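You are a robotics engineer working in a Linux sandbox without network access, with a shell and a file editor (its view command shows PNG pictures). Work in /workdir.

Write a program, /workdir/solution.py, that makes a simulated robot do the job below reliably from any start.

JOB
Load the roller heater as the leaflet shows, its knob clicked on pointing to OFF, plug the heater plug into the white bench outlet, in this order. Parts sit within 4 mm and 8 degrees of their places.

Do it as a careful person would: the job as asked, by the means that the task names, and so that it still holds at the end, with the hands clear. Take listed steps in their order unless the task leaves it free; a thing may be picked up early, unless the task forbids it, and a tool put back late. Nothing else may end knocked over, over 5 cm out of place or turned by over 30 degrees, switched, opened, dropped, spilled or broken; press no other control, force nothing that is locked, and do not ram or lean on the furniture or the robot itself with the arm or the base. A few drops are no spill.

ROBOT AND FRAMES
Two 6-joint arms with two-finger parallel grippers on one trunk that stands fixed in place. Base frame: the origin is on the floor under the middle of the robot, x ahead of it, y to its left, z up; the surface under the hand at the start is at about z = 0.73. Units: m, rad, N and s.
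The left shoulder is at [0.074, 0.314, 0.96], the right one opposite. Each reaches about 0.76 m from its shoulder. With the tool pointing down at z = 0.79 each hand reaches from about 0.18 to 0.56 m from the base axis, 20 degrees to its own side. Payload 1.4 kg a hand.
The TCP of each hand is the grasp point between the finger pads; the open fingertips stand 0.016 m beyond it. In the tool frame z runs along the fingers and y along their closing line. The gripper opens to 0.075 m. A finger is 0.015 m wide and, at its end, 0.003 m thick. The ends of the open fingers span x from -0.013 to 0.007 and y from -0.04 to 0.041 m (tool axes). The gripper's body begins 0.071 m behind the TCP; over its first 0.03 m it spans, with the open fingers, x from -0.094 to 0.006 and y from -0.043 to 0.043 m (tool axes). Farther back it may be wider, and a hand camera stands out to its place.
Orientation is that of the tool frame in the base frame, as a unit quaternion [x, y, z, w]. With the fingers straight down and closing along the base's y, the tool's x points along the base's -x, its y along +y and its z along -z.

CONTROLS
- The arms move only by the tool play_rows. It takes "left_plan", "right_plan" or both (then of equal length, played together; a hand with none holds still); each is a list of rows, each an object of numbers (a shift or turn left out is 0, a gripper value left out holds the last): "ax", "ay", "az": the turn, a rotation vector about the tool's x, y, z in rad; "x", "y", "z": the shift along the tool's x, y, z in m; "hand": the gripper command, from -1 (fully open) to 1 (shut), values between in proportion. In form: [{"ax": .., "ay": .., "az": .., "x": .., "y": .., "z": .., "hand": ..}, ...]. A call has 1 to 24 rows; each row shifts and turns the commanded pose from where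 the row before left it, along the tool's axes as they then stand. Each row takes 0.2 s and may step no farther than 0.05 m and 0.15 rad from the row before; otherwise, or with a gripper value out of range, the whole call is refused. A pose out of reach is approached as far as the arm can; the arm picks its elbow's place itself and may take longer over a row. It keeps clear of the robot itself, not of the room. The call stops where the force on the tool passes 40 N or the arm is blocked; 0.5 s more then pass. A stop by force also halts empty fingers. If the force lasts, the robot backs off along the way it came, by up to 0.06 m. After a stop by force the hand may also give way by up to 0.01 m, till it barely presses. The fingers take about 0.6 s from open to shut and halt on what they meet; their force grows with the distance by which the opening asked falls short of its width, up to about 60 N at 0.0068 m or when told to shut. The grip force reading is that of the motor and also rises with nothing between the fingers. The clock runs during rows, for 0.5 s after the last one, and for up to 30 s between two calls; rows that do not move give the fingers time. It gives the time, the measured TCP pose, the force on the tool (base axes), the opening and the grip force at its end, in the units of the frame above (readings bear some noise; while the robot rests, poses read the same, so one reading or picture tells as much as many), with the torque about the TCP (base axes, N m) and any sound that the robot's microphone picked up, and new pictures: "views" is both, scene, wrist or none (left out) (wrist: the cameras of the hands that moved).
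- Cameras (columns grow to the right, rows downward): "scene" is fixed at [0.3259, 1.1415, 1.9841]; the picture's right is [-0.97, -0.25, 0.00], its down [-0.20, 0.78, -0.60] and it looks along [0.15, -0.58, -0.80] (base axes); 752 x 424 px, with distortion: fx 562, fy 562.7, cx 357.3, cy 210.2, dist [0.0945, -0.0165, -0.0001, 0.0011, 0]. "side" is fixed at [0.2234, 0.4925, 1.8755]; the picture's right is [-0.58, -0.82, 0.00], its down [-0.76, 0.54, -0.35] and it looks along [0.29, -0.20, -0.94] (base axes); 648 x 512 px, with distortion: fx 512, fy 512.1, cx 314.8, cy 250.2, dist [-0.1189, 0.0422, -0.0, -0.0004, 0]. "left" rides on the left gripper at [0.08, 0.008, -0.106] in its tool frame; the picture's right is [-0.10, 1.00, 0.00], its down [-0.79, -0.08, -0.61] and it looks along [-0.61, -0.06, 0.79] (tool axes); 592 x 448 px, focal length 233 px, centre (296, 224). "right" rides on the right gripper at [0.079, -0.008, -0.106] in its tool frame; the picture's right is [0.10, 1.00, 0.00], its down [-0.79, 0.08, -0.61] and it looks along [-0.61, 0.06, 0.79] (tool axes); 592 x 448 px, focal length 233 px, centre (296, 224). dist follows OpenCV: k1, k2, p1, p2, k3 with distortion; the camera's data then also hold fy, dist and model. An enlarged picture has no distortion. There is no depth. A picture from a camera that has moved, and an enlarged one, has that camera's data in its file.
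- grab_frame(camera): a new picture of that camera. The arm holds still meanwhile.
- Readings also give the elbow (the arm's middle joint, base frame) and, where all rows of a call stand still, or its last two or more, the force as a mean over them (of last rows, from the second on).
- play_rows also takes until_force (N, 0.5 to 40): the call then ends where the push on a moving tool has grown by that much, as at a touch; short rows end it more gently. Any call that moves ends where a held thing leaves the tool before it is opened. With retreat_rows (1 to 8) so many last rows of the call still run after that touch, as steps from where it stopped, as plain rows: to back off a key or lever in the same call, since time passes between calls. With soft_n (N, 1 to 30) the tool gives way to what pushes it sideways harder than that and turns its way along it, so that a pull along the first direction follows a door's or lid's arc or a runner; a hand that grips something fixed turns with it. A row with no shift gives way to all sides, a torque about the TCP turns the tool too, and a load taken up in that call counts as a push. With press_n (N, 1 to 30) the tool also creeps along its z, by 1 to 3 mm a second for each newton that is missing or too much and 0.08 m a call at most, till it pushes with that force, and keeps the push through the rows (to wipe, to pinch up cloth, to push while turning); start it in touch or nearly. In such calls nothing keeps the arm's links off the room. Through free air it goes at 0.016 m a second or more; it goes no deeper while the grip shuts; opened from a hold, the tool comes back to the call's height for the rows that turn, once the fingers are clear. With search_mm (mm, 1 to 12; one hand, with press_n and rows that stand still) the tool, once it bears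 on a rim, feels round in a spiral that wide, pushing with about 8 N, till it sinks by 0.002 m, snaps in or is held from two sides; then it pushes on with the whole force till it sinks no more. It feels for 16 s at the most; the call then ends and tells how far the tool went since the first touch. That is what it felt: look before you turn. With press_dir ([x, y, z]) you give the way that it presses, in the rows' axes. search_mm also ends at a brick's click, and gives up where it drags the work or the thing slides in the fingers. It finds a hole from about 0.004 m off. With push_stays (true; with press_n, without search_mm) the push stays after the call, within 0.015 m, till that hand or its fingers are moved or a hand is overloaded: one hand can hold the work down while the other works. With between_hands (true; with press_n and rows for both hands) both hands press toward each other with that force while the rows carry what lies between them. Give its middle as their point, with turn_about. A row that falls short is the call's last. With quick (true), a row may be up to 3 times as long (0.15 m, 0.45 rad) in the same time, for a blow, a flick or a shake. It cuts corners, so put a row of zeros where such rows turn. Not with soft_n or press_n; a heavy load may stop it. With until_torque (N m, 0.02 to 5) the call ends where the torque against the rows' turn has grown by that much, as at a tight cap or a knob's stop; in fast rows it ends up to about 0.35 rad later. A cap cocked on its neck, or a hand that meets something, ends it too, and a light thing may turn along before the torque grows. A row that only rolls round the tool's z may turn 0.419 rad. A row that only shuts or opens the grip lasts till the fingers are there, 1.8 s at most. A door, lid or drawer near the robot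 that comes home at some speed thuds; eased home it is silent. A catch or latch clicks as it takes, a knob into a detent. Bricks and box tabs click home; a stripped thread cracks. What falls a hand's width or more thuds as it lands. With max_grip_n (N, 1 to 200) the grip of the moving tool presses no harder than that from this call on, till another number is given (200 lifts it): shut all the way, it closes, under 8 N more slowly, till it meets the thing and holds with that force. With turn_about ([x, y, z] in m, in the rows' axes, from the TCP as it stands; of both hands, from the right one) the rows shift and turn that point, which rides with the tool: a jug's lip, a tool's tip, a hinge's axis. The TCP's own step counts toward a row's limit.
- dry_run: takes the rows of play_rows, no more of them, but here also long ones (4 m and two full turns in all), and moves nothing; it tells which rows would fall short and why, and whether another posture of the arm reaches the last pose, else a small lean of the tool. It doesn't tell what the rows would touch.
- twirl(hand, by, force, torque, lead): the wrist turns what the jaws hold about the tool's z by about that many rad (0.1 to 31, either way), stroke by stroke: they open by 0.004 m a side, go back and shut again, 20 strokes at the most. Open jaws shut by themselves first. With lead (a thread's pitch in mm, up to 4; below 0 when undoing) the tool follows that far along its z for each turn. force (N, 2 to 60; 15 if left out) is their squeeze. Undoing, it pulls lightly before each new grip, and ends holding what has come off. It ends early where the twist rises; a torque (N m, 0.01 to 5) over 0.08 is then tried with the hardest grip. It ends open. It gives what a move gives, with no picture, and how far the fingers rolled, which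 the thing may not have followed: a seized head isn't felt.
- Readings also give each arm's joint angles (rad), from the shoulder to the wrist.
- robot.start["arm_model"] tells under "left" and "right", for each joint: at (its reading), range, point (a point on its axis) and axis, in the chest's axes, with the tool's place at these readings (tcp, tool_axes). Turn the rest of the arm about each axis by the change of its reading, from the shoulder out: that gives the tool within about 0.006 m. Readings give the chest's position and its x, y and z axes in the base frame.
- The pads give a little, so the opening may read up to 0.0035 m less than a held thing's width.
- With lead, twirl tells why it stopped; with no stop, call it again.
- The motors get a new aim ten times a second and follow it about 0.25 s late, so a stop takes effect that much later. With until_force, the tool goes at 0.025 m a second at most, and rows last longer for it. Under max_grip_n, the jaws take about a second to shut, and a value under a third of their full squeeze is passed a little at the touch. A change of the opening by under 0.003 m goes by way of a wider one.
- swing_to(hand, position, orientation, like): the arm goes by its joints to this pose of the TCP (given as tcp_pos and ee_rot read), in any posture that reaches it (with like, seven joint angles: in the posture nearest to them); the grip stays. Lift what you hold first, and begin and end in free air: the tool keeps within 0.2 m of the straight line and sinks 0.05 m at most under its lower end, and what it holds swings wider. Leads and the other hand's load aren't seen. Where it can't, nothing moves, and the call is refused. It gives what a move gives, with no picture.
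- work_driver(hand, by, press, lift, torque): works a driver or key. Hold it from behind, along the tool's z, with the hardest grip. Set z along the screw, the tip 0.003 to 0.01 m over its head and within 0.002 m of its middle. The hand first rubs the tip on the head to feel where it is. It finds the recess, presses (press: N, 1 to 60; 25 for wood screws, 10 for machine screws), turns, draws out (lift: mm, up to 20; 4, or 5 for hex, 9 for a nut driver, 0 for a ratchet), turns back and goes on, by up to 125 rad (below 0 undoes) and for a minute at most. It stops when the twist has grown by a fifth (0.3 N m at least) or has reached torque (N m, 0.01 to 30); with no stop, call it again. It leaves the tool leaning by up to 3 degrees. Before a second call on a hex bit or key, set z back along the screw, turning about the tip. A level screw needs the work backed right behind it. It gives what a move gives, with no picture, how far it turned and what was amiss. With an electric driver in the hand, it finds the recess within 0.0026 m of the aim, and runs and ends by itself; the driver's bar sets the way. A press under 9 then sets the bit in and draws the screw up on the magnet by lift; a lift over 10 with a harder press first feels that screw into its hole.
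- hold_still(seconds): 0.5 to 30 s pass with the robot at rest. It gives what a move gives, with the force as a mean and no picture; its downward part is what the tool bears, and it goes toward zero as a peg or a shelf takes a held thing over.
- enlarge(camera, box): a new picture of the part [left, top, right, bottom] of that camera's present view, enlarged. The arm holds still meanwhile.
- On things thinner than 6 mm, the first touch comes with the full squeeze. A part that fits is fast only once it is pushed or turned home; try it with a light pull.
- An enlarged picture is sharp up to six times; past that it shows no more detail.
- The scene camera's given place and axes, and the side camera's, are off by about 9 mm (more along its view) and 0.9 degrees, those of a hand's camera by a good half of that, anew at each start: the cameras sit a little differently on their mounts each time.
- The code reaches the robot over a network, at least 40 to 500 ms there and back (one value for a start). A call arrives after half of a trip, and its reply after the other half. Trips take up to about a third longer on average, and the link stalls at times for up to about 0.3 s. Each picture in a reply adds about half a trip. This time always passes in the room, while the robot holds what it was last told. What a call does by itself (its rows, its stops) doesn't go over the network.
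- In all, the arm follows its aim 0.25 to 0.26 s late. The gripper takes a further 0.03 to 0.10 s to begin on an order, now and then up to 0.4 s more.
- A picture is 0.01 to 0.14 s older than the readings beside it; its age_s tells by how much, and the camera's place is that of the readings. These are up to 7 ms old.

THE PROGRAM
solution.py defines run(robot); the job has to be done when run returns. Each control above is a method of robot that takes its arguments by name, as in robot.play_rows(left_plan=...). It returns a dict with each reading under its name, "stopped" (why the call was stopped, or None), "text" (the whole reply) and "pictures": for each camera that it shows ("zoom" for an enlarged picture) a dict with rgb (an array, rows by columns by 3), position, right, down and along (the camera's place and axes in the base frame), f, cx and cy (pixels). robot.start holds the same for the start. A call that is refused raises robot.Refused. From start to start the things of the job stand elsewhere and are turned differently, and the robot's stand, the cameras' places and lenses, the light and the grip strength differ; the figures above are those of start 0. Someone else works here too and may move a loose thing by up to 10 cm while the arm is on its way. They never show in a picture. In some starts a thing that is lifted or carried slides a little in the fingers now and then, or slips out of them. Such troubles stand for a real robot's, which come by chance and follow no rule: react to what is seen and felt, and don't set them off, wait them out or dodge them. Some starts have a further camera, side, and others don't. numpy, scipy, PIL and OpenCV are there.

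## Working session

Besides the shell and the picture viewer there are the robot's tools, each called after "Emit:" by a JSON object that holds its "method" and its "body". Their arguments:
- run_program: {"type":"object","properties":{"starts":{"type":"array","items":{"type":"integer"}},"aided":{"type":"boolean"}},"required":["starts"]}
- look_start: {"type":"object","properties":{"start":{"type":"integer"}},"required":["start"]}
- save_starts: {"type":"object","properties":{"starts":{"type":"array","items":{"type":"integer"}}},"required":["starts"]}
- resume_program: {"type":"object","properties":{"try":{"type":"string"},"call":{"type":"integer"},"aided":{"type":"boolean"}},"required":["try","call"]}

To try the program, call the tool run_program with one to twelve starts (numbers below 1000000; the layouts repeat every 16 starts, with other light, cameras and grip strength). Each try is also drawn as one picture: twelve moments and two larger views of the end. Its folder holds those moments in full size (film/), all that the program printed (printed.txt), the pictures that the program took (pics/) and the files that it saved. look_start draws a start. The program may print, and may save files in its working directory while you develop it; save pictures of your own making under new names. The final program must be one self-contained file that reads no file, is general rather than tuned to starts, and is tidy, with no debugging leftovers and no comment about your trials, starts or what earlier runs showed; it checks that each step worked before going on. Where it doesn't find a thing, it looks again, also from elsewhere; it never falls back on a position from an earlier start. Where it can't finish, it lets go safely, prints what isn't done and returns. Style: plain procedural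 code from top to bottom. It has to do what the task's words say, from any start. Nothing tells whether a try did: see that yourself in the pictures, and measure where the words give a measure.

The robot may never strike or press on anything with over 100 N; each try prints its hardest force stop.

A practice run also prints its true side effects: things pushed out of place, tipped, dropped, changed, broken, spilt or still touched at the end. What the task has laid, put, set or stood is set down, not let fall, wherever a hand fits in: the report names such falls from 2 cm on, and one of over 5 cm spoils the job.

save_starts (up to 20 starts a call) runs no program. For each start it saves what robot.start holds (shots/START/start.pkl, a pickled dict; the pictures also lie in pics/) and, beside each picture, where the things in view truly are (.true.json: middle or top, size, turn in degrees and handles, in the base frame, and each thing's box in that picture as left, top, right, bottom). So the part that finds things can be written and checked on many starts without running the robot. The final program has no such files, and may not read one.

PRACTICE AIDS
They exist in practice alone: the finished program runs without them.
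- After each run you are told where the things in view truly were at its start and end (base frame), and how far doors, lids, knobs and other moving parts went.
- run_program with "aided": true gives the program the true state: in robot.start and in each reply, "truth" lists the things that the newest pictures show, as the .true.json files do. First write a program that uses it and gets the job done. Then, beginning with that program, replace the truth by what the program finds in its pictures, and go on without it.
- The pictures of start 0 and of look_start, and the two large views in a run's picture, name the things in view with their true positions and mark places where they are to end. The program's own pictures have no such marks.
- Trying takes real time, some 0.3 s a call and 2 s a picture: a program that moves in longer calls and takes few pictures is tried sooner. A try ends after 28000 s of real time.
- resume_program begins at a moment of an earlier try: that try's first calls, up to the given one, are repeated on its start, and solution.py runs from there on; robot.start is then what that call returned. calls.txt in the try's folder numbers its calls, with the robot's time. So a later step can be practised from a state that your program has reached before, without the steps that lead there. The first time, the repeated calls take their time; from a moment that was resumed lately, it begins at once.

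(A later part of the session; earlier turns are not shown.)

```bash
cd /workdir && cat src/55_plan.py src/70_jobs.py
```

```text
# ---------------------------------------------------------------- choosing grasps
# A table of grasps gives for each: the tool's pose in the thing's frame as it closes ("tool") and once the pads
# have turned the thing square to them ("hold"), the width gripped, the fingers' gap before that, and a dislike.

LEAVING_SLACK = 0.006    # how much wider than a thing the fingers open to let it go


def symmetries_of(kind):
    """Turns about its own axis that leave a thing as good as before."""
    count = 36 if kind in ROWS or kind == "pot" else 2 if kind == "cover" else 1
    return tool_pose((0, 0, 0), np.arange(count) * 2 * np.pi / count, np.pi)


def grasp_table(contact, heading, pitch, roll, beyond, width, dislike, slack=0.014):
    """Grasps that meet the thing at a point of contact, which lies by beyond past the TCP."""
    heading, pitch, roll = (angle * DEGREE for angle in np.broadcast_arrays(heading, pitch, roll))
    skew = np.abs(roll) < 1
    tool = tool_pose(contact, heading, pitch, roll)
    hold = tool_pose(contact, heading, np.where(skew, np.arctan2(np.sin(pitch) * np.cos(roll), np.cos(pitch)), pitch),
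                     roll * ~skew)
    back = -np.reshape(beyond, (-1, 1))
    return {"tool": shifted(tool, back * tool[:, :3, 2]), "hold": shifted(hold, back * hold[:, :3, 2]),
            "width": width + 0 * pitch, "gap": np.minimum(width + slack + 0 * pitch, OPEN_GAP), "dislike": dislike}


def over_floor(floor, pitch, beyond):
    """The height of the point of contact at which the fingertips end at this floor."""
    return floor + (FINGERTIP[2] - beyond) * np.cos(pitch * DEGREE) + FINGERTIP[0] * np.sin(pitch * DEGREE)


def usual_grasps(kind):
    if kind == "cover":
        way, pitch, beyond = combinations((0, 1, 2), np.arange(12, 77, 4), (0.008, 0.011))
        contact = np.c_[0 * way, -0.02 * (way > 1), over_floor(2 * COVER[2] + 0.0035, pitch, beyond)]
        return grasp_table(contact, 90 * (way > 0), pitch, 0, beyond, np.where(way > 0, 2 * HANDLE[0], 2 * HANDLE[1]),
                           ((pitch - 36) / 16) ** 2 + 100 * beyond + way / 4)
    if kind == "plug":
        heading, lean, beyond, slack = combinations((0, 90, 180, 270), np.arange(25, 56, 5), (0.008, 0.012), (0.014, 0.008))
        return grasp_table((0, 0, 0.008), heading, 90 + lean, 0, beyond, np.where(heading % 180, 2 * PLUG[0], 2 * PLUG[1]),
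                           np.abs(lean - 45) / 20 + 100 * (beyond - 0.008) + 150 * (0.014 - slack), slack)
    radius, height = ROUND[kind]
    if kind == "knob":
        heading, pitch = combinations(np.arange(0, 360, 10), np.arange(0, 56, 5))
        return grasp_table(np.outer(over_floor(0.0045, pitch, 0.009), UP), heading, pitch, 0, 0.009, 2 * radius,
                           np.abs(pitch - 20) / 30)
    pitch, beyond, down = combinations(np.arange(10, 71, 4), (0, 0.005, 0.01), (0.012, 0.006))
    return grasp_table(np.outer(height - down, UP), 0, pitch, 0, beyond, 2 * radius,
                       np.abs(pitch - 34) / 40 + 150 * beyond + 150 * (0.012 - down))


def skew_grasps(radius, height):
    """Grasps with the camera rolled aside. The upper pad meets the roller's rim, which stays there as the roller turns."""
    heading, pitch, roll, beyond, rim = combinations((0, 3, 7), np.arange(53, 78, 3), np.r_[-45:-19:5, 20:46:5],
                                                     (0.004, 0.008), (0.008, 0.005))
    down = (rim + radius * np.sin(np.abs(roll) * DEGREE)) / np.cos(roll * DEGREE)
    table = grasp_table(np.outer(height - down, UP), heading, pitch, roll, beyond, 2 * radius,
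                        np.abs(roll) / 12 + 200 * (beyond - 0.004) + 200 * (0.008 - rim), 0.014 + 0.00045 * np.abs(roll))
    return dict(table, hold=shifted(table["hold"], np.outer(down - rim, UP)))


def all_grasps(kind, pose):
    """The usual grasps and more: skew ones for a thing that stands far off, and all round one that has fallen."""
    tables = [usual_grasps(kind)]
    if kind == "plug":
        heading, pitch, roll = combinations((0, 90, 180, 270), np.arange(45, 136, 15), (0, 180))
        width = np.where(heading % 180, 2 * PLUG[0], 2 * PLUG[1])
        tables.append(grasp_table((0, 0, PLUG[2]), heading, pitch, roll, 0.01, width, 1 + 0 * pitch))
    elif kind in ROWS and upright(pose):
        tables.append(skew_grasps(*ROUND[kind]))
    elif kind in ROUND and not upright(pose):
        radius, height = ROUND[kind]
        pitch, roll, beyond = combinations(np.r_[36:64:4, 70:141:10], (0, 180), (0.006, 0.011))
        contact = np.outer(height * np.where(pitch < 65, 0.7, 0.5), UP)
        tables.append(grasp_table(contact, 0, pitch, roll, beyond, 2 * radius, 100 * beyond))
        roll, beyond = combinations((-90, 90), (0.006, 0.011))
        tables.append(grasp_table((0, 0, height / 2), 0, 90, roll, beyond, height, 1 + 100 * beyond))
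    return {name: np.concatenate([table[name] for table in tables]) for name in tables[0]}


def rating(hand, tools, gap, blocks, lift=0.008, least=0.0015):
    """How good tool poses are for coming down to them from lift above: zero at best, minus infinity at worst."""
    result = np.full(tools.shape[:-2], -np.inf)
    tools = tools.reshape(-1, 4, 4)
    joints = true_joints(hand, shifted(tools, lift * UP))
    index = np.flatnonzero(((joints > JOINT_LOW - 0.1) & (joints < JOINT_HIGH + 0.1)).all(1) & (tools[:, 2, 2] < -0.15))
    room = np.minimum(joint_room(hand, tools[index]), joint_room(hand, shifted(tools[index], lift * UP)))
    index, room = index[room > 0], room[room > 0]
    if len(index):
        local = hand_points(hand, gap)
        points, tips = carried(tools[index], local), local[:, 2] > -0.015
        away = distances(points, blocks)
        touching = away.min(1) < least
        away[:, tips] = distances(points[:, tips] + 0.01 * UP, blocks)
        cost = (3 * np.log1p(np.exp(-away / 0.003).sum(1)) + 2 * np.exp(-room / 0.1)
                + 2 * np.exp(-(STRAIGHT_ELBOW - joints[index, 2]) ** 2 / 0.15) + 0.3 * (joints[index, 4:] ** 2).sum(1))
        result.flat[index] = np.where(touching, -np.inf, -cost)
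    return result


def lift_for(kind, pose):
    """From how high above a pose a thing has to come straight down to it."""
    return ENTRY[kind] + 0.016 if upright(pose) and pose[2, 3] > BENCH_Z + 0.015 else 0.008


def ratings_at(hand, thing, pose, grasps, gaps):
    """These grasps of a thing at a pose, in each of its symmetric turns, with their ratings."""
    kind = thing["kind"]
    tools = pose @ symmetries_of(kind)[None] @ grasps[:, None]
    blocks = obstacles(but=thing) + (blocks_of(dict(thing, pose=pose))[:1] if kind == "cover" else [])
    rated = np.full(tools.shape[:2], -np.inf)
    for gap in np.unique(gaps):
        rated[gaps == gap] = rating(hand, tools[gaps == gap], min(gap, OPEN_GAP), blocks, lift_for(kind, pose))
    return tools, rated


def takings(hand, thing, start, table):
    """Those grasps of a table that can take a thing at start, each with its best tool pose and its rating."""
    tools, rated = ratings_at(hand, thing, start, table["tool"], table["gap"])
    table = dict(table, tool=tools[np.arange(len(tools)), rated.argmax(1)], rating=rated.max(1) - table["dislike"])
    return {name: column[np.isfinite(table["rating"])] for name, column in table.items()}


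def best_of(hand, thing, table, goal):
    """The row of these takings that serves best to put the thing at its goal, if it has one."""
    total = table["rating"]
    if not len(total):
        return {"rating": -np.inf}
    if goal is not None:
        total = total + ratings_at(hand, thing, goal, table["hold"], table["width"] + LEAVING_SLACK)[1].max(1)
    return dict({name: column[total.argmax()] for name, column in table.items()}, rating=total.max())


def best_grasp(hand, thing, start, goal=None):
    """The grasp that serves best to take a thing from start to goal. The plug has no goal when it is to be passed on."""
    kind = thing["kind"]
    best = best_of(hand, thing, takings(hand, thing, start, usual_grasps(kind)), goal)
    if best["rating"] > -3 or kind == "plug" and goal is None:
        return best
    return max(best, best_of(hand, thing, takings(hand, thing, start, all_grasps(kind, start)), goal),
               key=lambda grasp: grasp["rating"])


# ---------------------------------------------------------------- loading the heater

RELAY_COST = 1.5


def free_spots(thing, hand, resting):
    """Poses in which a thing rests so, well inside the bench and with room round it; the handiest come first."""
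    kind = thing["kind"]
    near = (0.42, thing["pose"][1, 3] if kind == "cover" else 0.3 if hand == "left" else 0.05)
    turns = (np.arange(-90, 90, 15) if kind == "cover" else [0] if upright(resting) and kind != "knob"
             else np.arange(0, 360, 45))
    front = WORLD["edge"] + (0.115 if kind == "cover" else 0.09)
    x, y, turn = combinations(np.arange(front, -0.03, 0.02), np.arange(-0.42, 0.37, 0.02), turns)
    places = WORLD["heater"] @ tool_pose(np.c_[x, y, 0 * x], turn * DEGREE, np.pi)
    blocks = [(*found[:6], 2.0) for found in obstacles(but=thing)]
    room = clearance(shifted(places @ resting, UP), points_of(kind), blocks)
    order = np.argsort(np.linalg.norm(places[:, :2, 3] - near, axis=1) - 8 * room)
    spots = []
    for place in places[order[room[order] > 0.015]]:
        if len(spots) < 6 * len(turns) and all(np.linalg.norm(place - spot) > 0.05 for spot in spots):
            spots.append(place)
    return [place @ resting for place in spots]


def onward_rating(thing, spot, goal):
    """How well a thing can be taken on from a spot; one that lies there has to be stood up first."""
    if thing["kind"] == "plug":
        return best_grasp("right", thing, spot)["rating"]
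    standing = pose_at((*middle_of(dict(thing, pose=spot))[:2], BENCH_Z))
    return best_grasp("left", thing, spot, goal if upright(spot) else standing)["rating"]


def best_relay(thing, goal):
    """The rating, hand and spot for moving a thing to where it can be taken on to its goal."""
    best, start = (-np.inf, None, None), thing["pose"]
    tables = {hand: takings(hand, thing, start, all_grasps(thing["kind"], start)) for hand in ARMS}
    for resting in resting_poses(thing["kind"])[:2 if upright(start) else 3]:
        for hand, table in tables.items():
            for spot in free_spots(thing, hand, resting) if len(table["rating"]) else []:
                score = best_of(hand, thing, table, spot)["rating"]
                if score > best[0] + 0.3:
                    best = max(best, (min(score, onward_rating(thing, spot, goal)), hand, spot), key=lambda option: option[0])
                if best[0] > min(table["rating"].max() - 1, -2):
                    break
        if best[0] > -8:
            break
    return best


def relay(robot, thing, goal, direct=-np.inf):
    """Move a thing to a handier spot, if that beats this rating of the direct way. Tells whether that was tried."""
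    score, hand, spot = best_relay(thing, goal)
    note("relay", score, hand, None if spot is None else (spot[:3, 3], spot[:3, 2]))  #DBG
    if score - RELAY_COST <= direct:
        return False
    if take(robot, hand, thing, spot) and not set_down(robot, hand, spot):
        put_away(robot, hand)
    return True


def put_away(robot, hand):
    """Set down whatever the hand holds on a free spot, at worst just as it is held. Tells whether the hand is empty."""
    thing = ARMS[hand]["load"]
    if thing is None:
        return True
    as_held = tool_of(hand) @ thing["offset"]
    as_held = shifted(as_held, -np.r_[middle_of(dict(thing, pose=as_held))[:2],
                                      carried(as_held, points_of(thing["kind"]))[:, 2].min()])
    tries = 3
    for resting in resting_poses(thing["kind"]) + [as_held]:
        for spot in free_spots(thing, hand, resting):
            if tries and tool_for(hand, spot) is not None:
                tries -= 1
                set_down(robot, hand, spot, even_blind=not tries or resting is as_held)
    return ARMS[hand]["load"] is None


def hands_free_and_found(robot, kind):
    """Empty the hands and look again for what has been lost. Tells whether a thing of this kind is at hand."""
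    if not all([put_away(robot, hand) for hand in ARMS]):
        return False
    if WORLD["lost"] is not None or not things_of(kind, "loose"):
        search(robot)
    return bool(things_of(kind, "loose"))


def fetch_from_behind(robot):
    """Bring forward the rollers that would be hard to reach over the loaded heater."""
    loaded = [block(WORLD["heater"], PLATE_X - 0.01, PLATE_Y - 0.008, 0, BENCH_Z + SEAT_Z["large"] + ROUND["large"][1])]
    for thing in [thing for kind in ROWS for thing in things_of(kind, "loose")]:
        if carried(inverse(WORLD["heater"]), thing["pose"][:3, 3])[0] > 0:
            WORLD["unexplored"] = loaded
            score = max(best_grasp(hand, thing, thing["pose"])["rating"] for hand in ARMS)
            WORLD["unexplored"] = []
            note("behind", thing["kind"], thing["pose"][:3, 3], score)  #DBG
            if score < -2 and hands_free_and_found(robot, thing["kind"]):
                relay(robot, thing, WORLD["heater"] @ pose_at((ROWS[thing["kind"]]["x"], 0, SEAT_Z[thing["kind"]])))


def load_part(robot, kind, x, y):
    """Bring a thing of this kind to its seat on the heater. Tells whether that worked."""
    seat = pose_at((x, y, SEAT_Z[kind]))
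    goal = WORLD["heater"] @ seat
    for attempt in range(9):
        if not hands_free_and_found(robot, kind):
            return False
        loose = sorted(things_of(kind, "loose"), key=lambda thing: np.linalg.norm(middle_of(thing)[:2] - (0.4, 0.3)))
        loose = [thing for thing in loose if np.linalg.norm((thing["pose"] - goal)[:2, 3]) < 0.02] or loose
        score, thing = -np.inf, loose[0]
        for candidate in loose:
            score, thing = max((score, thing), (best_grasp("left", candidate, candidate["pose"], goal)["rating"], candidate),
                               key=lambda option: option[0])
            if score > -2:
                break
        note("load_part", kind, score)  #DBG
        direct = -np.inf if attempt == 3 else score
        if direct < -2.5 and relay(robot, thing, goal, direct):
            continue
        if take(robot, "left", thing, goal) and put_on_heater(robot, "left", seat):
            return True
    return False
```

```bash
cd /workdir && cat src/60_handle.py; sed -n 92,131p src/25_shapes.py
```

```text
# ---------------------------------------------------------------- taking and putting

GRIP_FORCE = 35
PRESSES = {"knob": (7, 9, 13, 9, 17), "plug": (6, 16, 18, 22, 26, 30)}
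HOVER_Z = BENCH_Z + 0.1


def aligned(kind, pose, like):
    """Of a thing's symmetric poses, the one nearest to another."""
    poses = pose @ symmetries_of(kind)
    return poses[np.linalg.norm(change_to(poses, like), axis=1).argmin()]


def hover_over(hand, tool, rise=0.045):
    return raised(hand, tool, max(tool[2, 3] + rise, HOVER_Z))


def approach(robot, hand, thing, goal):
    """Hover over a thing and see where exactly it is. Gives the grasp that serves for its goal, or None."""
    kind = thing["kind"]
    for _ in range(4):
        planned = thing["pose"]
        grasp = best_grasp(hand, thing, planned, goal)
        note("approach", hand, kind, planned[:3, 3] * 1e3, grasp["rating"], np.arccos(-grasp.get("tool", AXES)[2, 2]) / DEGREE)  #DBG
        if (np.isinf(grasp["rating"]) or not park(robot, other(hand))
                or not travel(robot, hand, hover_over(hand, grasp["tool"]), grasp["gap"])):
            break
        view = look(robot, hand)
        thing["quality"] = 0.0
        notice(view)
        pose, share = fit_on_bench(view, kind, thing["pose"], but=thing)
        if share < 0.7 or kind in ROWS:
            pose, share = best_fit([fit_on_bench(view, kind, thing["pose"], 0.007, thing, widely=True), (pose, share)])
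        dump("hover", view=view, pose=pose, kind=kind)  #DBG
        note("hover", share, (pose - planned)[:3, 3] * 1e3)  #DBG
        if share < (0.6 if kind in ROWS else 0.5) or not any(thing is known for known in WORLD["things"]):
            forget(thing)
            break
        pose, offset = aligned(kind, pose, planned), inverse(planned) @ grasp["tool"]
        thing["pose"] = grounded(kind, pose)
        if (np.linalg.norm((pose - planned)[:2, 3]) < 0.012
                and np.isfinite(rating(hand, (thing["pose"] @ offset)[None], grasp["gap"], obstacles(but=thing))[0])):
            return dict(grasp, tool=pose @ offset)
    return None


def take(robot, hand, thing, goal=None):
    """Pick a thing up so that it can be put at its goal. Tells whether the hand holds it."""
    grasp = approach(robot, hand, thing, goal)
    if grasp is None:
        return False
    tool, tight = grasp["tool"], grasp["gap"] - grasp["width"] < 0.01
    ready = settle(robot, hand, shifted(tool, 0.025 * UP), 0.001) if tight else move(robot, hand, hover_over(hand, tool, 0.03))
    if ready and settle(robot, hand, tool, 0.001 if tight else 0.002, too_high=0.0015):
        missed = carried(inverse(tool_of(hand)), tool[:3, 3]) * [1, 0, 1]
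        held = grip(robot, hand, GRIP_FORCE)
        note("grip", held * 1e3, grasp["width"] * 1e3, change_to(tool_of(hand), tool) * 1e3)  #DBG
        if abs(held - grasp["width"] + 0.001) < 0.004:
            thing.update(state="held", offset=shifted(inverse(grasp["hold"]), missed), width=held)
            ARMS[hand]["load"] = thing
            return True
        set_gap(robot, hand, grasp["gap"])
    move(robot, hand, hover_over(hand, tool))
    return False


def fit_in_hand(view, thing, offset, search=0.005, enough=0.75, loosely=False):
    spread = ([0.002, 0.001, 0.002, 0.01, 0.01, 0.01] if thing["kind"] == "cover" else
              [0.006, 0.004, 0.006, 0.15, 0.2, 0.15] if loosely else [0.004, 0.002, 0.004, 0.03, 0.08, 0.03])
    return fit_thing(view, thing["kind"], view["tool"] @ offset, spread, search, thing, view["tool"][:3, :3], enough)


def seek_in_hand(view, thing, loosely):
    """Fit the held thing from many guesses of how it may have swung or slid between the pads: a little, or loosely."""
    pinch, axis = pose_at((0, 0, 0.007)), thing["offset"][:3, 2]
    across = unit(np.cross(AXES[1], axis))
    changes = (combinations(np.arange(-3, 4) * 0.25, np.arange(-2, 3) * 0.2, (-0.016, -0.008, 0, 0.008)) if loosely
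               else combinations(np.arange(-2, 3) * 0.15, [0], (-0.005, 0, 0.005)))
    guesses = [pinch @ pose_at(turn=swing * AXES[1]) @ pose_at(slide * axis, tilt * across) @ inverse(pinch) @ thing["offset"]
               for swing, tilt, slide in zip(*changes)]
    fits = sorted((fit_in_hand(view, thing, guess, 0.005, 0, loosely) for guess in guesses), key=lambda fit: -fit[1])
    return best_fit(fit_in_hand(view, thing, inverse(view["tool"]) @ pose, 0.0025, 0, loosely) for pose, _ in fits[:6])


def look_at_load(robot, hand, radius=None, around=None):
    """See how the held thing sits in the fingers. Gives the picture, or None if the thing isn't there."""
    thing = ARMS[hand]["load"]
    if thing is None:
        return None
    if radius and around is None:
        around = middle_of(dict(thing, pose=tool_of(hand) @ thing["offset"]))
    view = look(robot, hand, around if radius else None, radius)
    pose, share = fit_in_hand(view, thing, thing["offset"])
    if share < 0.9 and thing["kind"] in ROWS:
        note("unsure", share)  #DBG
        pose, share = best_fit([(pose, share + 0.02), seek_in_hand(view, thing, False)])
    if share < 0.55 and thing["kind"] == "cover":
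        note("cover unseen", share)  #DBG
        pose, share = view["tool"] @ thing["offset"], 0.55    # seen through itself; the fingers' gap tells that it is there
    elif share < (0.72 if thing["kind"] in ROWS else 0.55):
        note("seek in hand", share)  #DBG
        whole = look(robot, hand) if radius else view
        sought, met = seek_in_hand(whole, thing, True)
        dump("seek", view=whole, pose=sought, kind=thing["kind"])  #DBG
        if met > max(share, 0.5) + 0.1:
            pose, share = best_fit([(pose, share), fit_in_hand(view, thing, inverse(whole["tool"]) @ sought, 0.003, 0)])
    dump("load", view=view, pose=pose, kind=thing["kind"])  #DBG
    note("load", share, change_to(inverse(view["tool"]) @ pose, thing["offset"]) * 1e3, ARMS[hand]["gap"] * 1e3)  #DBG
    if share < 0.5 or ARMS[hand]["load"] is None:
        return None
    thing.update(pose=pose, offset=inverse(view["tool"]) @ pose)
    return view


def heater_in(view):
    """The heater's pose as this picture shows it, in which the arm's errors of the moment cancel."""
    pose, share = fit_or_seek(view, heater_edges, WORLD["heater"], [0.003] * 3 + [0.005] * 3, 0.004, posts(), enough=0.65)
    note("heater", share, change_to(pose, WORLD["heater"]) * 1e3)  #DBG
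    return pose if share > 0.35 else WORLD["heater"]


def tool_for(hand, goal):
    """The best tool pose that has the held thing at a goal, or None."""
    thing = ARMS[hand]["load"]
    if thing is None:
        return None
    tools = goal @ symmetries_of(thing["kind"]) @ inverse(thing["offset"])
    rated = rating(hand, tools, min(ARMS[hand]["gap"] + LEAVING_SLACK, OPEN_GAP), obstacles(),
                   lift_for(thing["kind"], goal), least=-0.0015)
    note("tool_for", rated.max())  #DBG
    return tools[rated.argmax()] if np.isfinite(rated.max()) else None


def let_go(robot, hand, pose, slack=LEAVING_SLACK):
    """Open the fingers on the held thing, which then rests at this pose, and lift the hand off it."""
    arm = ARMS[hand]
    if arm["load"] is not None:
        arm["load"].update(pose=pose, state="loose", quality=0.0, missed=0)
        arm["load"] = None
    play(robot, hand, [arm["command"]] * 2, arm["gap"] + slack + 0.002)
    move(robot, hand, hover_over(hand, tool_of(hand)))


def set_down(robot, hand, spot, even_blind=False):
    """Put the held thing on a free spot of the bench. Tells whether it is there."""
    thing = ARMS[hand]["load"]
    tool, rise = tool_for(hand, spot), 0.04 if weight_in(hand) else 0.07
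    if tool is None or not (travel(robot, hand, hover_over(hand, tool, rise)) and (look_at_load(robot, hand) or even_blind)):
        return False
    tool = tool_for(hand, spot)
    if tool is None or not (travel(robot, hand, hover_over(hand, tool, rise))
                            and settle(robot, hand, shifted(tool, 0.01 * UP), 0.004)):
        return False
    spot = tool @ thing["offset"]
    move(robot, hand, shifted(tool, -0.003 * UP), 0.04)
    note("set down", change_to(tool_of(hand), tool) * 1e3, ARMS[hand]["force"])  #DBG
    let_go(robot, hand, pose_at((*spot[:2, 3], BENCH_Z), yaw_of(spot) * UP) if upright(spot) else spot)
    return True


def slide_down(robot, hand, tool, entry):
    """Lower the load to a pose. Tells whether it went in, rather than coming to rest on an edge."""
    for height in (entry - 0.014, -0.001):
        if height < 0 and weight_in(hand):    # the cover has room round the rollers, but little round the plate
            settle(robot, hand, shifted(tool, 0.009 * UP), 0.0007, 4)
        move(robot, hand, shifted(tool, height * UP), 0.05)
        note("lower", height, change_to(tool_of(hand), tool) * 1e3, ARMS[hand]["force"])  #DBG
        short = (tool_of(hand) - tool)[2, 3] - height
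        if short > 0.009:
            return False
    if short > 0.003:
        move(robot, hand, shifted(tool, -(short + 0.001) * UP), 0.05)
    return True


def pressing(hand, force):
    """The command that makes the soft joints press the load down where it is, as straight as the wrist allows."""
    bends = bends_at(hand, true_joints(hand, tool_of(hand)), ARMS[hand]["load"]["offset"])
    down = -force * bends[:, 2]
    sideways = np.linalg.solve(bends[3:5, :2], np.clip(down[3:5], -WRIST_BEND, WRIST_BEND) - down[3:5])
    return chain(hand, joints_for(hand, ARMS[hand]["read"]) + down + bends[:, :2] @ sideways)[0]


def bend_to(robot, hand, command, **options):
    """Take the command to a pose with all joints alike, so that the push keeps its direction."""
    start, goal = joints_for(hand, np.array([ARMS[hand]["command"], command]))
    steps = np.linspace(start, goal, 2 + int(np.abs(goal - start).sum() / 0.07))[1:]
    play(robot, hand, chain(hand, steps)[0], leash=1.0, **options)


def feel_in(robot, hand, tool, entry):
    """Dip the load toward a close fit, each time where that is likeliest to be, till it sinks in."""
    arm = ARMS[hand]
    shifts = np.transpose(combinations(*[np.arange(-0.003, 0.0031, 0.00025)] * 2, [0]))
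    chances = np.exp(-0.5 * (shifts ** 2).sum(1) / 0.0011 ** 2)
    for attempt in range(14):
        aim = shifted(tool, shifts[chances.argmax()] + (entry - 0.011) * UP)
        way = [shifted(aim, 0.018 * UP)[None], aim[None]]
        if follow(robot, hand, way[not attempt:], 0.04)["stopped"] or arm["load"] is None:
            break
        landed = (tool_of(hand) - tool)[:3, 3]
        note("feel", shifts[chances.argmax(), :2] * 1e3, change_to(tool_of(hand), tool) * 1e3, arm["force"])  #DBG
        if landed[2] < entry - 0.0025:
            return True
        arm["lag"][:2] += 0.5 * (shifts[chances.argmax()] - landed)[:2]
        chances *= 1 - 0.85 * np.exp(-0.5 * ((shifts - landed)[:, :2] ** 2).sum(1) / 0.0007 ** 2)
    return False


def click_in(robot, hand, tool, entry):
    """Feel the load into a close fit and press it down, ever harder, till it clicks. Tells whether it did."""
    arm = ARMS[hand]
    WORLD["clicked"] = False
    WORLD["aim"] = tool  #DBG
    dump("aim", tool=tool)  #DBG
    if not feel_in(robot, hand, tool, entry):
        return False
    for force in PRESSES[arm["load"]["kind"]]:
        if arm["load"] is None or WORLD["clicked"]:
            break
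        if force < 10:
            bend_to(robot, hand, pressing(hand, force))
        else:
            bend_to(robot, hand, pressing(hand, force + 8), until_force=force)
        note("pushed", force, change_to(tool_of(hand), tool) * 1e3, arm["force"])  #DBG
        bend_to(robot, hand, shifted(arm["read"], 0.001 * UP))
    return WORLD["clicked"]


def hides_peg(view, kind, goal):
    """Whether a roller's colour covers the place of its peg, without reaching out in front of its seat."""
    eye, radius = view["pose"][:3, 3], ROUND[kind][0]
    angles, heights = combinations(np.arctan2(*(eye - goal[:3, 3])[1::-1]) + np.linspace(-0.6, 0.6, 7), np.linspace(0.012, 0.046, 9))
    outward = np.c_[np.cos(angles), np.sin(angles), 0 * angles]
    face, front = goal[:3, 3] + radius * outward + np.outer(heights, UP), goal[:3, 3] + (radius + 0.008) * outward
    face = face[in_sight(view, face) & ~behind_posts(face, eye, peg_posts())]
    covered, spilt = (flat_colours(view, points, kind)[0].mean() if len(points) else 0 for points in (face, front))
    note("peg", len(face), covered, spilt)  #DBG
    return covered > 0.75 and spilt < 0.6


def put_on_heater(robot, hand, seat):
    """Lower the held thing onto its seat on the heater. Tells whether it sits there."""
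    thing = ARMS[hand]["load"]
    kind, goal = thing["kind"], WORLD["heater"] @ seat
    above = lift_for(kind, goal) * UP
    for _ in range(4):
        tool = tool_for(hand, goal)
        if tool is None or not travel(robot, hand, shifted(tool, above)):
            return False
        seat = inverse(WORLD["heater"]) @ aligned(kind, goal, tool @ thing["offset"])
        view = look_at_load(robot, hand, None if kind == "cover" else 0.08, goal[:3, 3] + above)
        if view is None:
            return False
        seen = heater_in(view) @ seat
        tool = seen @ inverse(thing["offset"])
        if not settle(robot, hand, shifted(tool, (ENTRY[kind] + 0.005) * UP)) or ARMS[hand]["load"] is None:
            continue
        if ((click_in if kind == "knob" else slide_down)(robot, hand, tool, ENTRY[kind])
                and (kind not in ROWS or hides_peg(look(robot, hand), kind, seen))):
            let_go(robot, hand, WORLD["heater"] @ seat, 0.012 if kind in ("knob", "cover") else LEAVING_SLACK)
            return sits(robot, hand, thing, seat)
        move(robot, hand, shifted(tool, above))
    return False


def sits(robot, hand, thing, seat):
    """Look whether a thing sits on its seat, if need be from other sides too, and if so mark it as placed."""
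    kind = thing["kind"]
    middle, radius = middle_of(dict(thing, pose=WORLD["heater"] @ seat)), 0.3 if kind == "cover" else 0.09
    for swing in (None, 25, -25):
        view = look(robot, hand, middle, radius) if swing is None else look_from(robot, hand, middle, swing, 40, 0.22, 0, radius)
        if view is None:
            continue
        goal = heater_in(view) @ seat
        pose, share = fit_thing(view, kind, goal, [0.002, 0.002, 0.004, 0.03, 0.03, 0.1], 0.004, thing)
        dump("sits", view=view, pose=pose, kind=kind)  #DBG
        note("sits", share, change_to(pose, goal) * 1e3)  #DBG
        miss = change_to(aligned(kind, pose, goal), goal)
        on_edge = kind == "cover" and miss[2] > 0.0013
        if (share > 0.5 and np.linalg.norm(miss[:3]) < 0.0032 and np.linalg.norm(miss[3:]) < 6 * DEGREE and not on_edge
                and (kind not in ROWS or hides_peg(view, kind, goal))):
            thing["state"] = "placed"
            return True
        if share > 0.5:
            thing["pose"] = pose
    return False


def plug_body_edges(eye):
    return box_outline((0, 0, PLUG[2]), PLUG, 0.0035, eye, (10, 10, 10), 1)


def behind_plug(rows, eye):
    return behind_box(rows, eye, (0, 0, PLUG[2]), PLUG)


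def filled_outlet_edges(eye):
    rows = np.vstack([outlet_edges(eye), ring([0, 0, 0], OUTLET_RING, 31, 1)])
    return rows[~behind_plug(rows, eye) & (np.hypot(rows[:, 0], rows[:, 1]) > PLUG[0])]


def plug_edges(eye):
    pins = np.vstack([flanks(*ROUND_PIN, 0.00235, 0.002 - PIN_LENGTH, -0.001, eye, 8)] +
                     [box_outline((*blade, -BLADE_LENGTH / 2), (0.0032, 0.0007, BLADE_LENGTH / 2), 0.0002, eye, (2, 0, 4))
                      for blade in BLADES])
    return np.vstack([plug_body_edges(eye), pins[~behind_plug(pins, eye)]])


LEAN = 9 * DEGREE    # a round thing that is let go leaning so far rights itself
COUNTS = {"large": 4, "medium": 4, "small": 5, "pot": 1, "knob": 1, "cover": 1, "outlet": 1, "plug": 1}


def resting_poses(kind):
    """The ways in which a thing can rest on the bench, with its middle over the origin; the usual way first."""
    on_its_side = pose_at(turn=(0, -np.pi / 2, 0))
    if kind == "plug":
        return [shifted(on_its_side @ pose_at((0, 0, -PLUG[2]), k * np.pi / 2 * UP), PLUG[k % 2] * UP) for k in range(4)]
    if kind == "cover":
        return [pose_at()]
    radius, height = ROUND[kind]
    leaning = pose_at(radius * np.sin(LEAN) * UP, (0, LEAN, 0))
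    return [pose_at(), leaning, shifted(on_its_side, (height / 2, 0, radius))]


def model_of(kind):
    return {"outlet": outlet_edges, "plug": plug_edges}.get(kind, lambda eye: round_edges(kind, eye))
```

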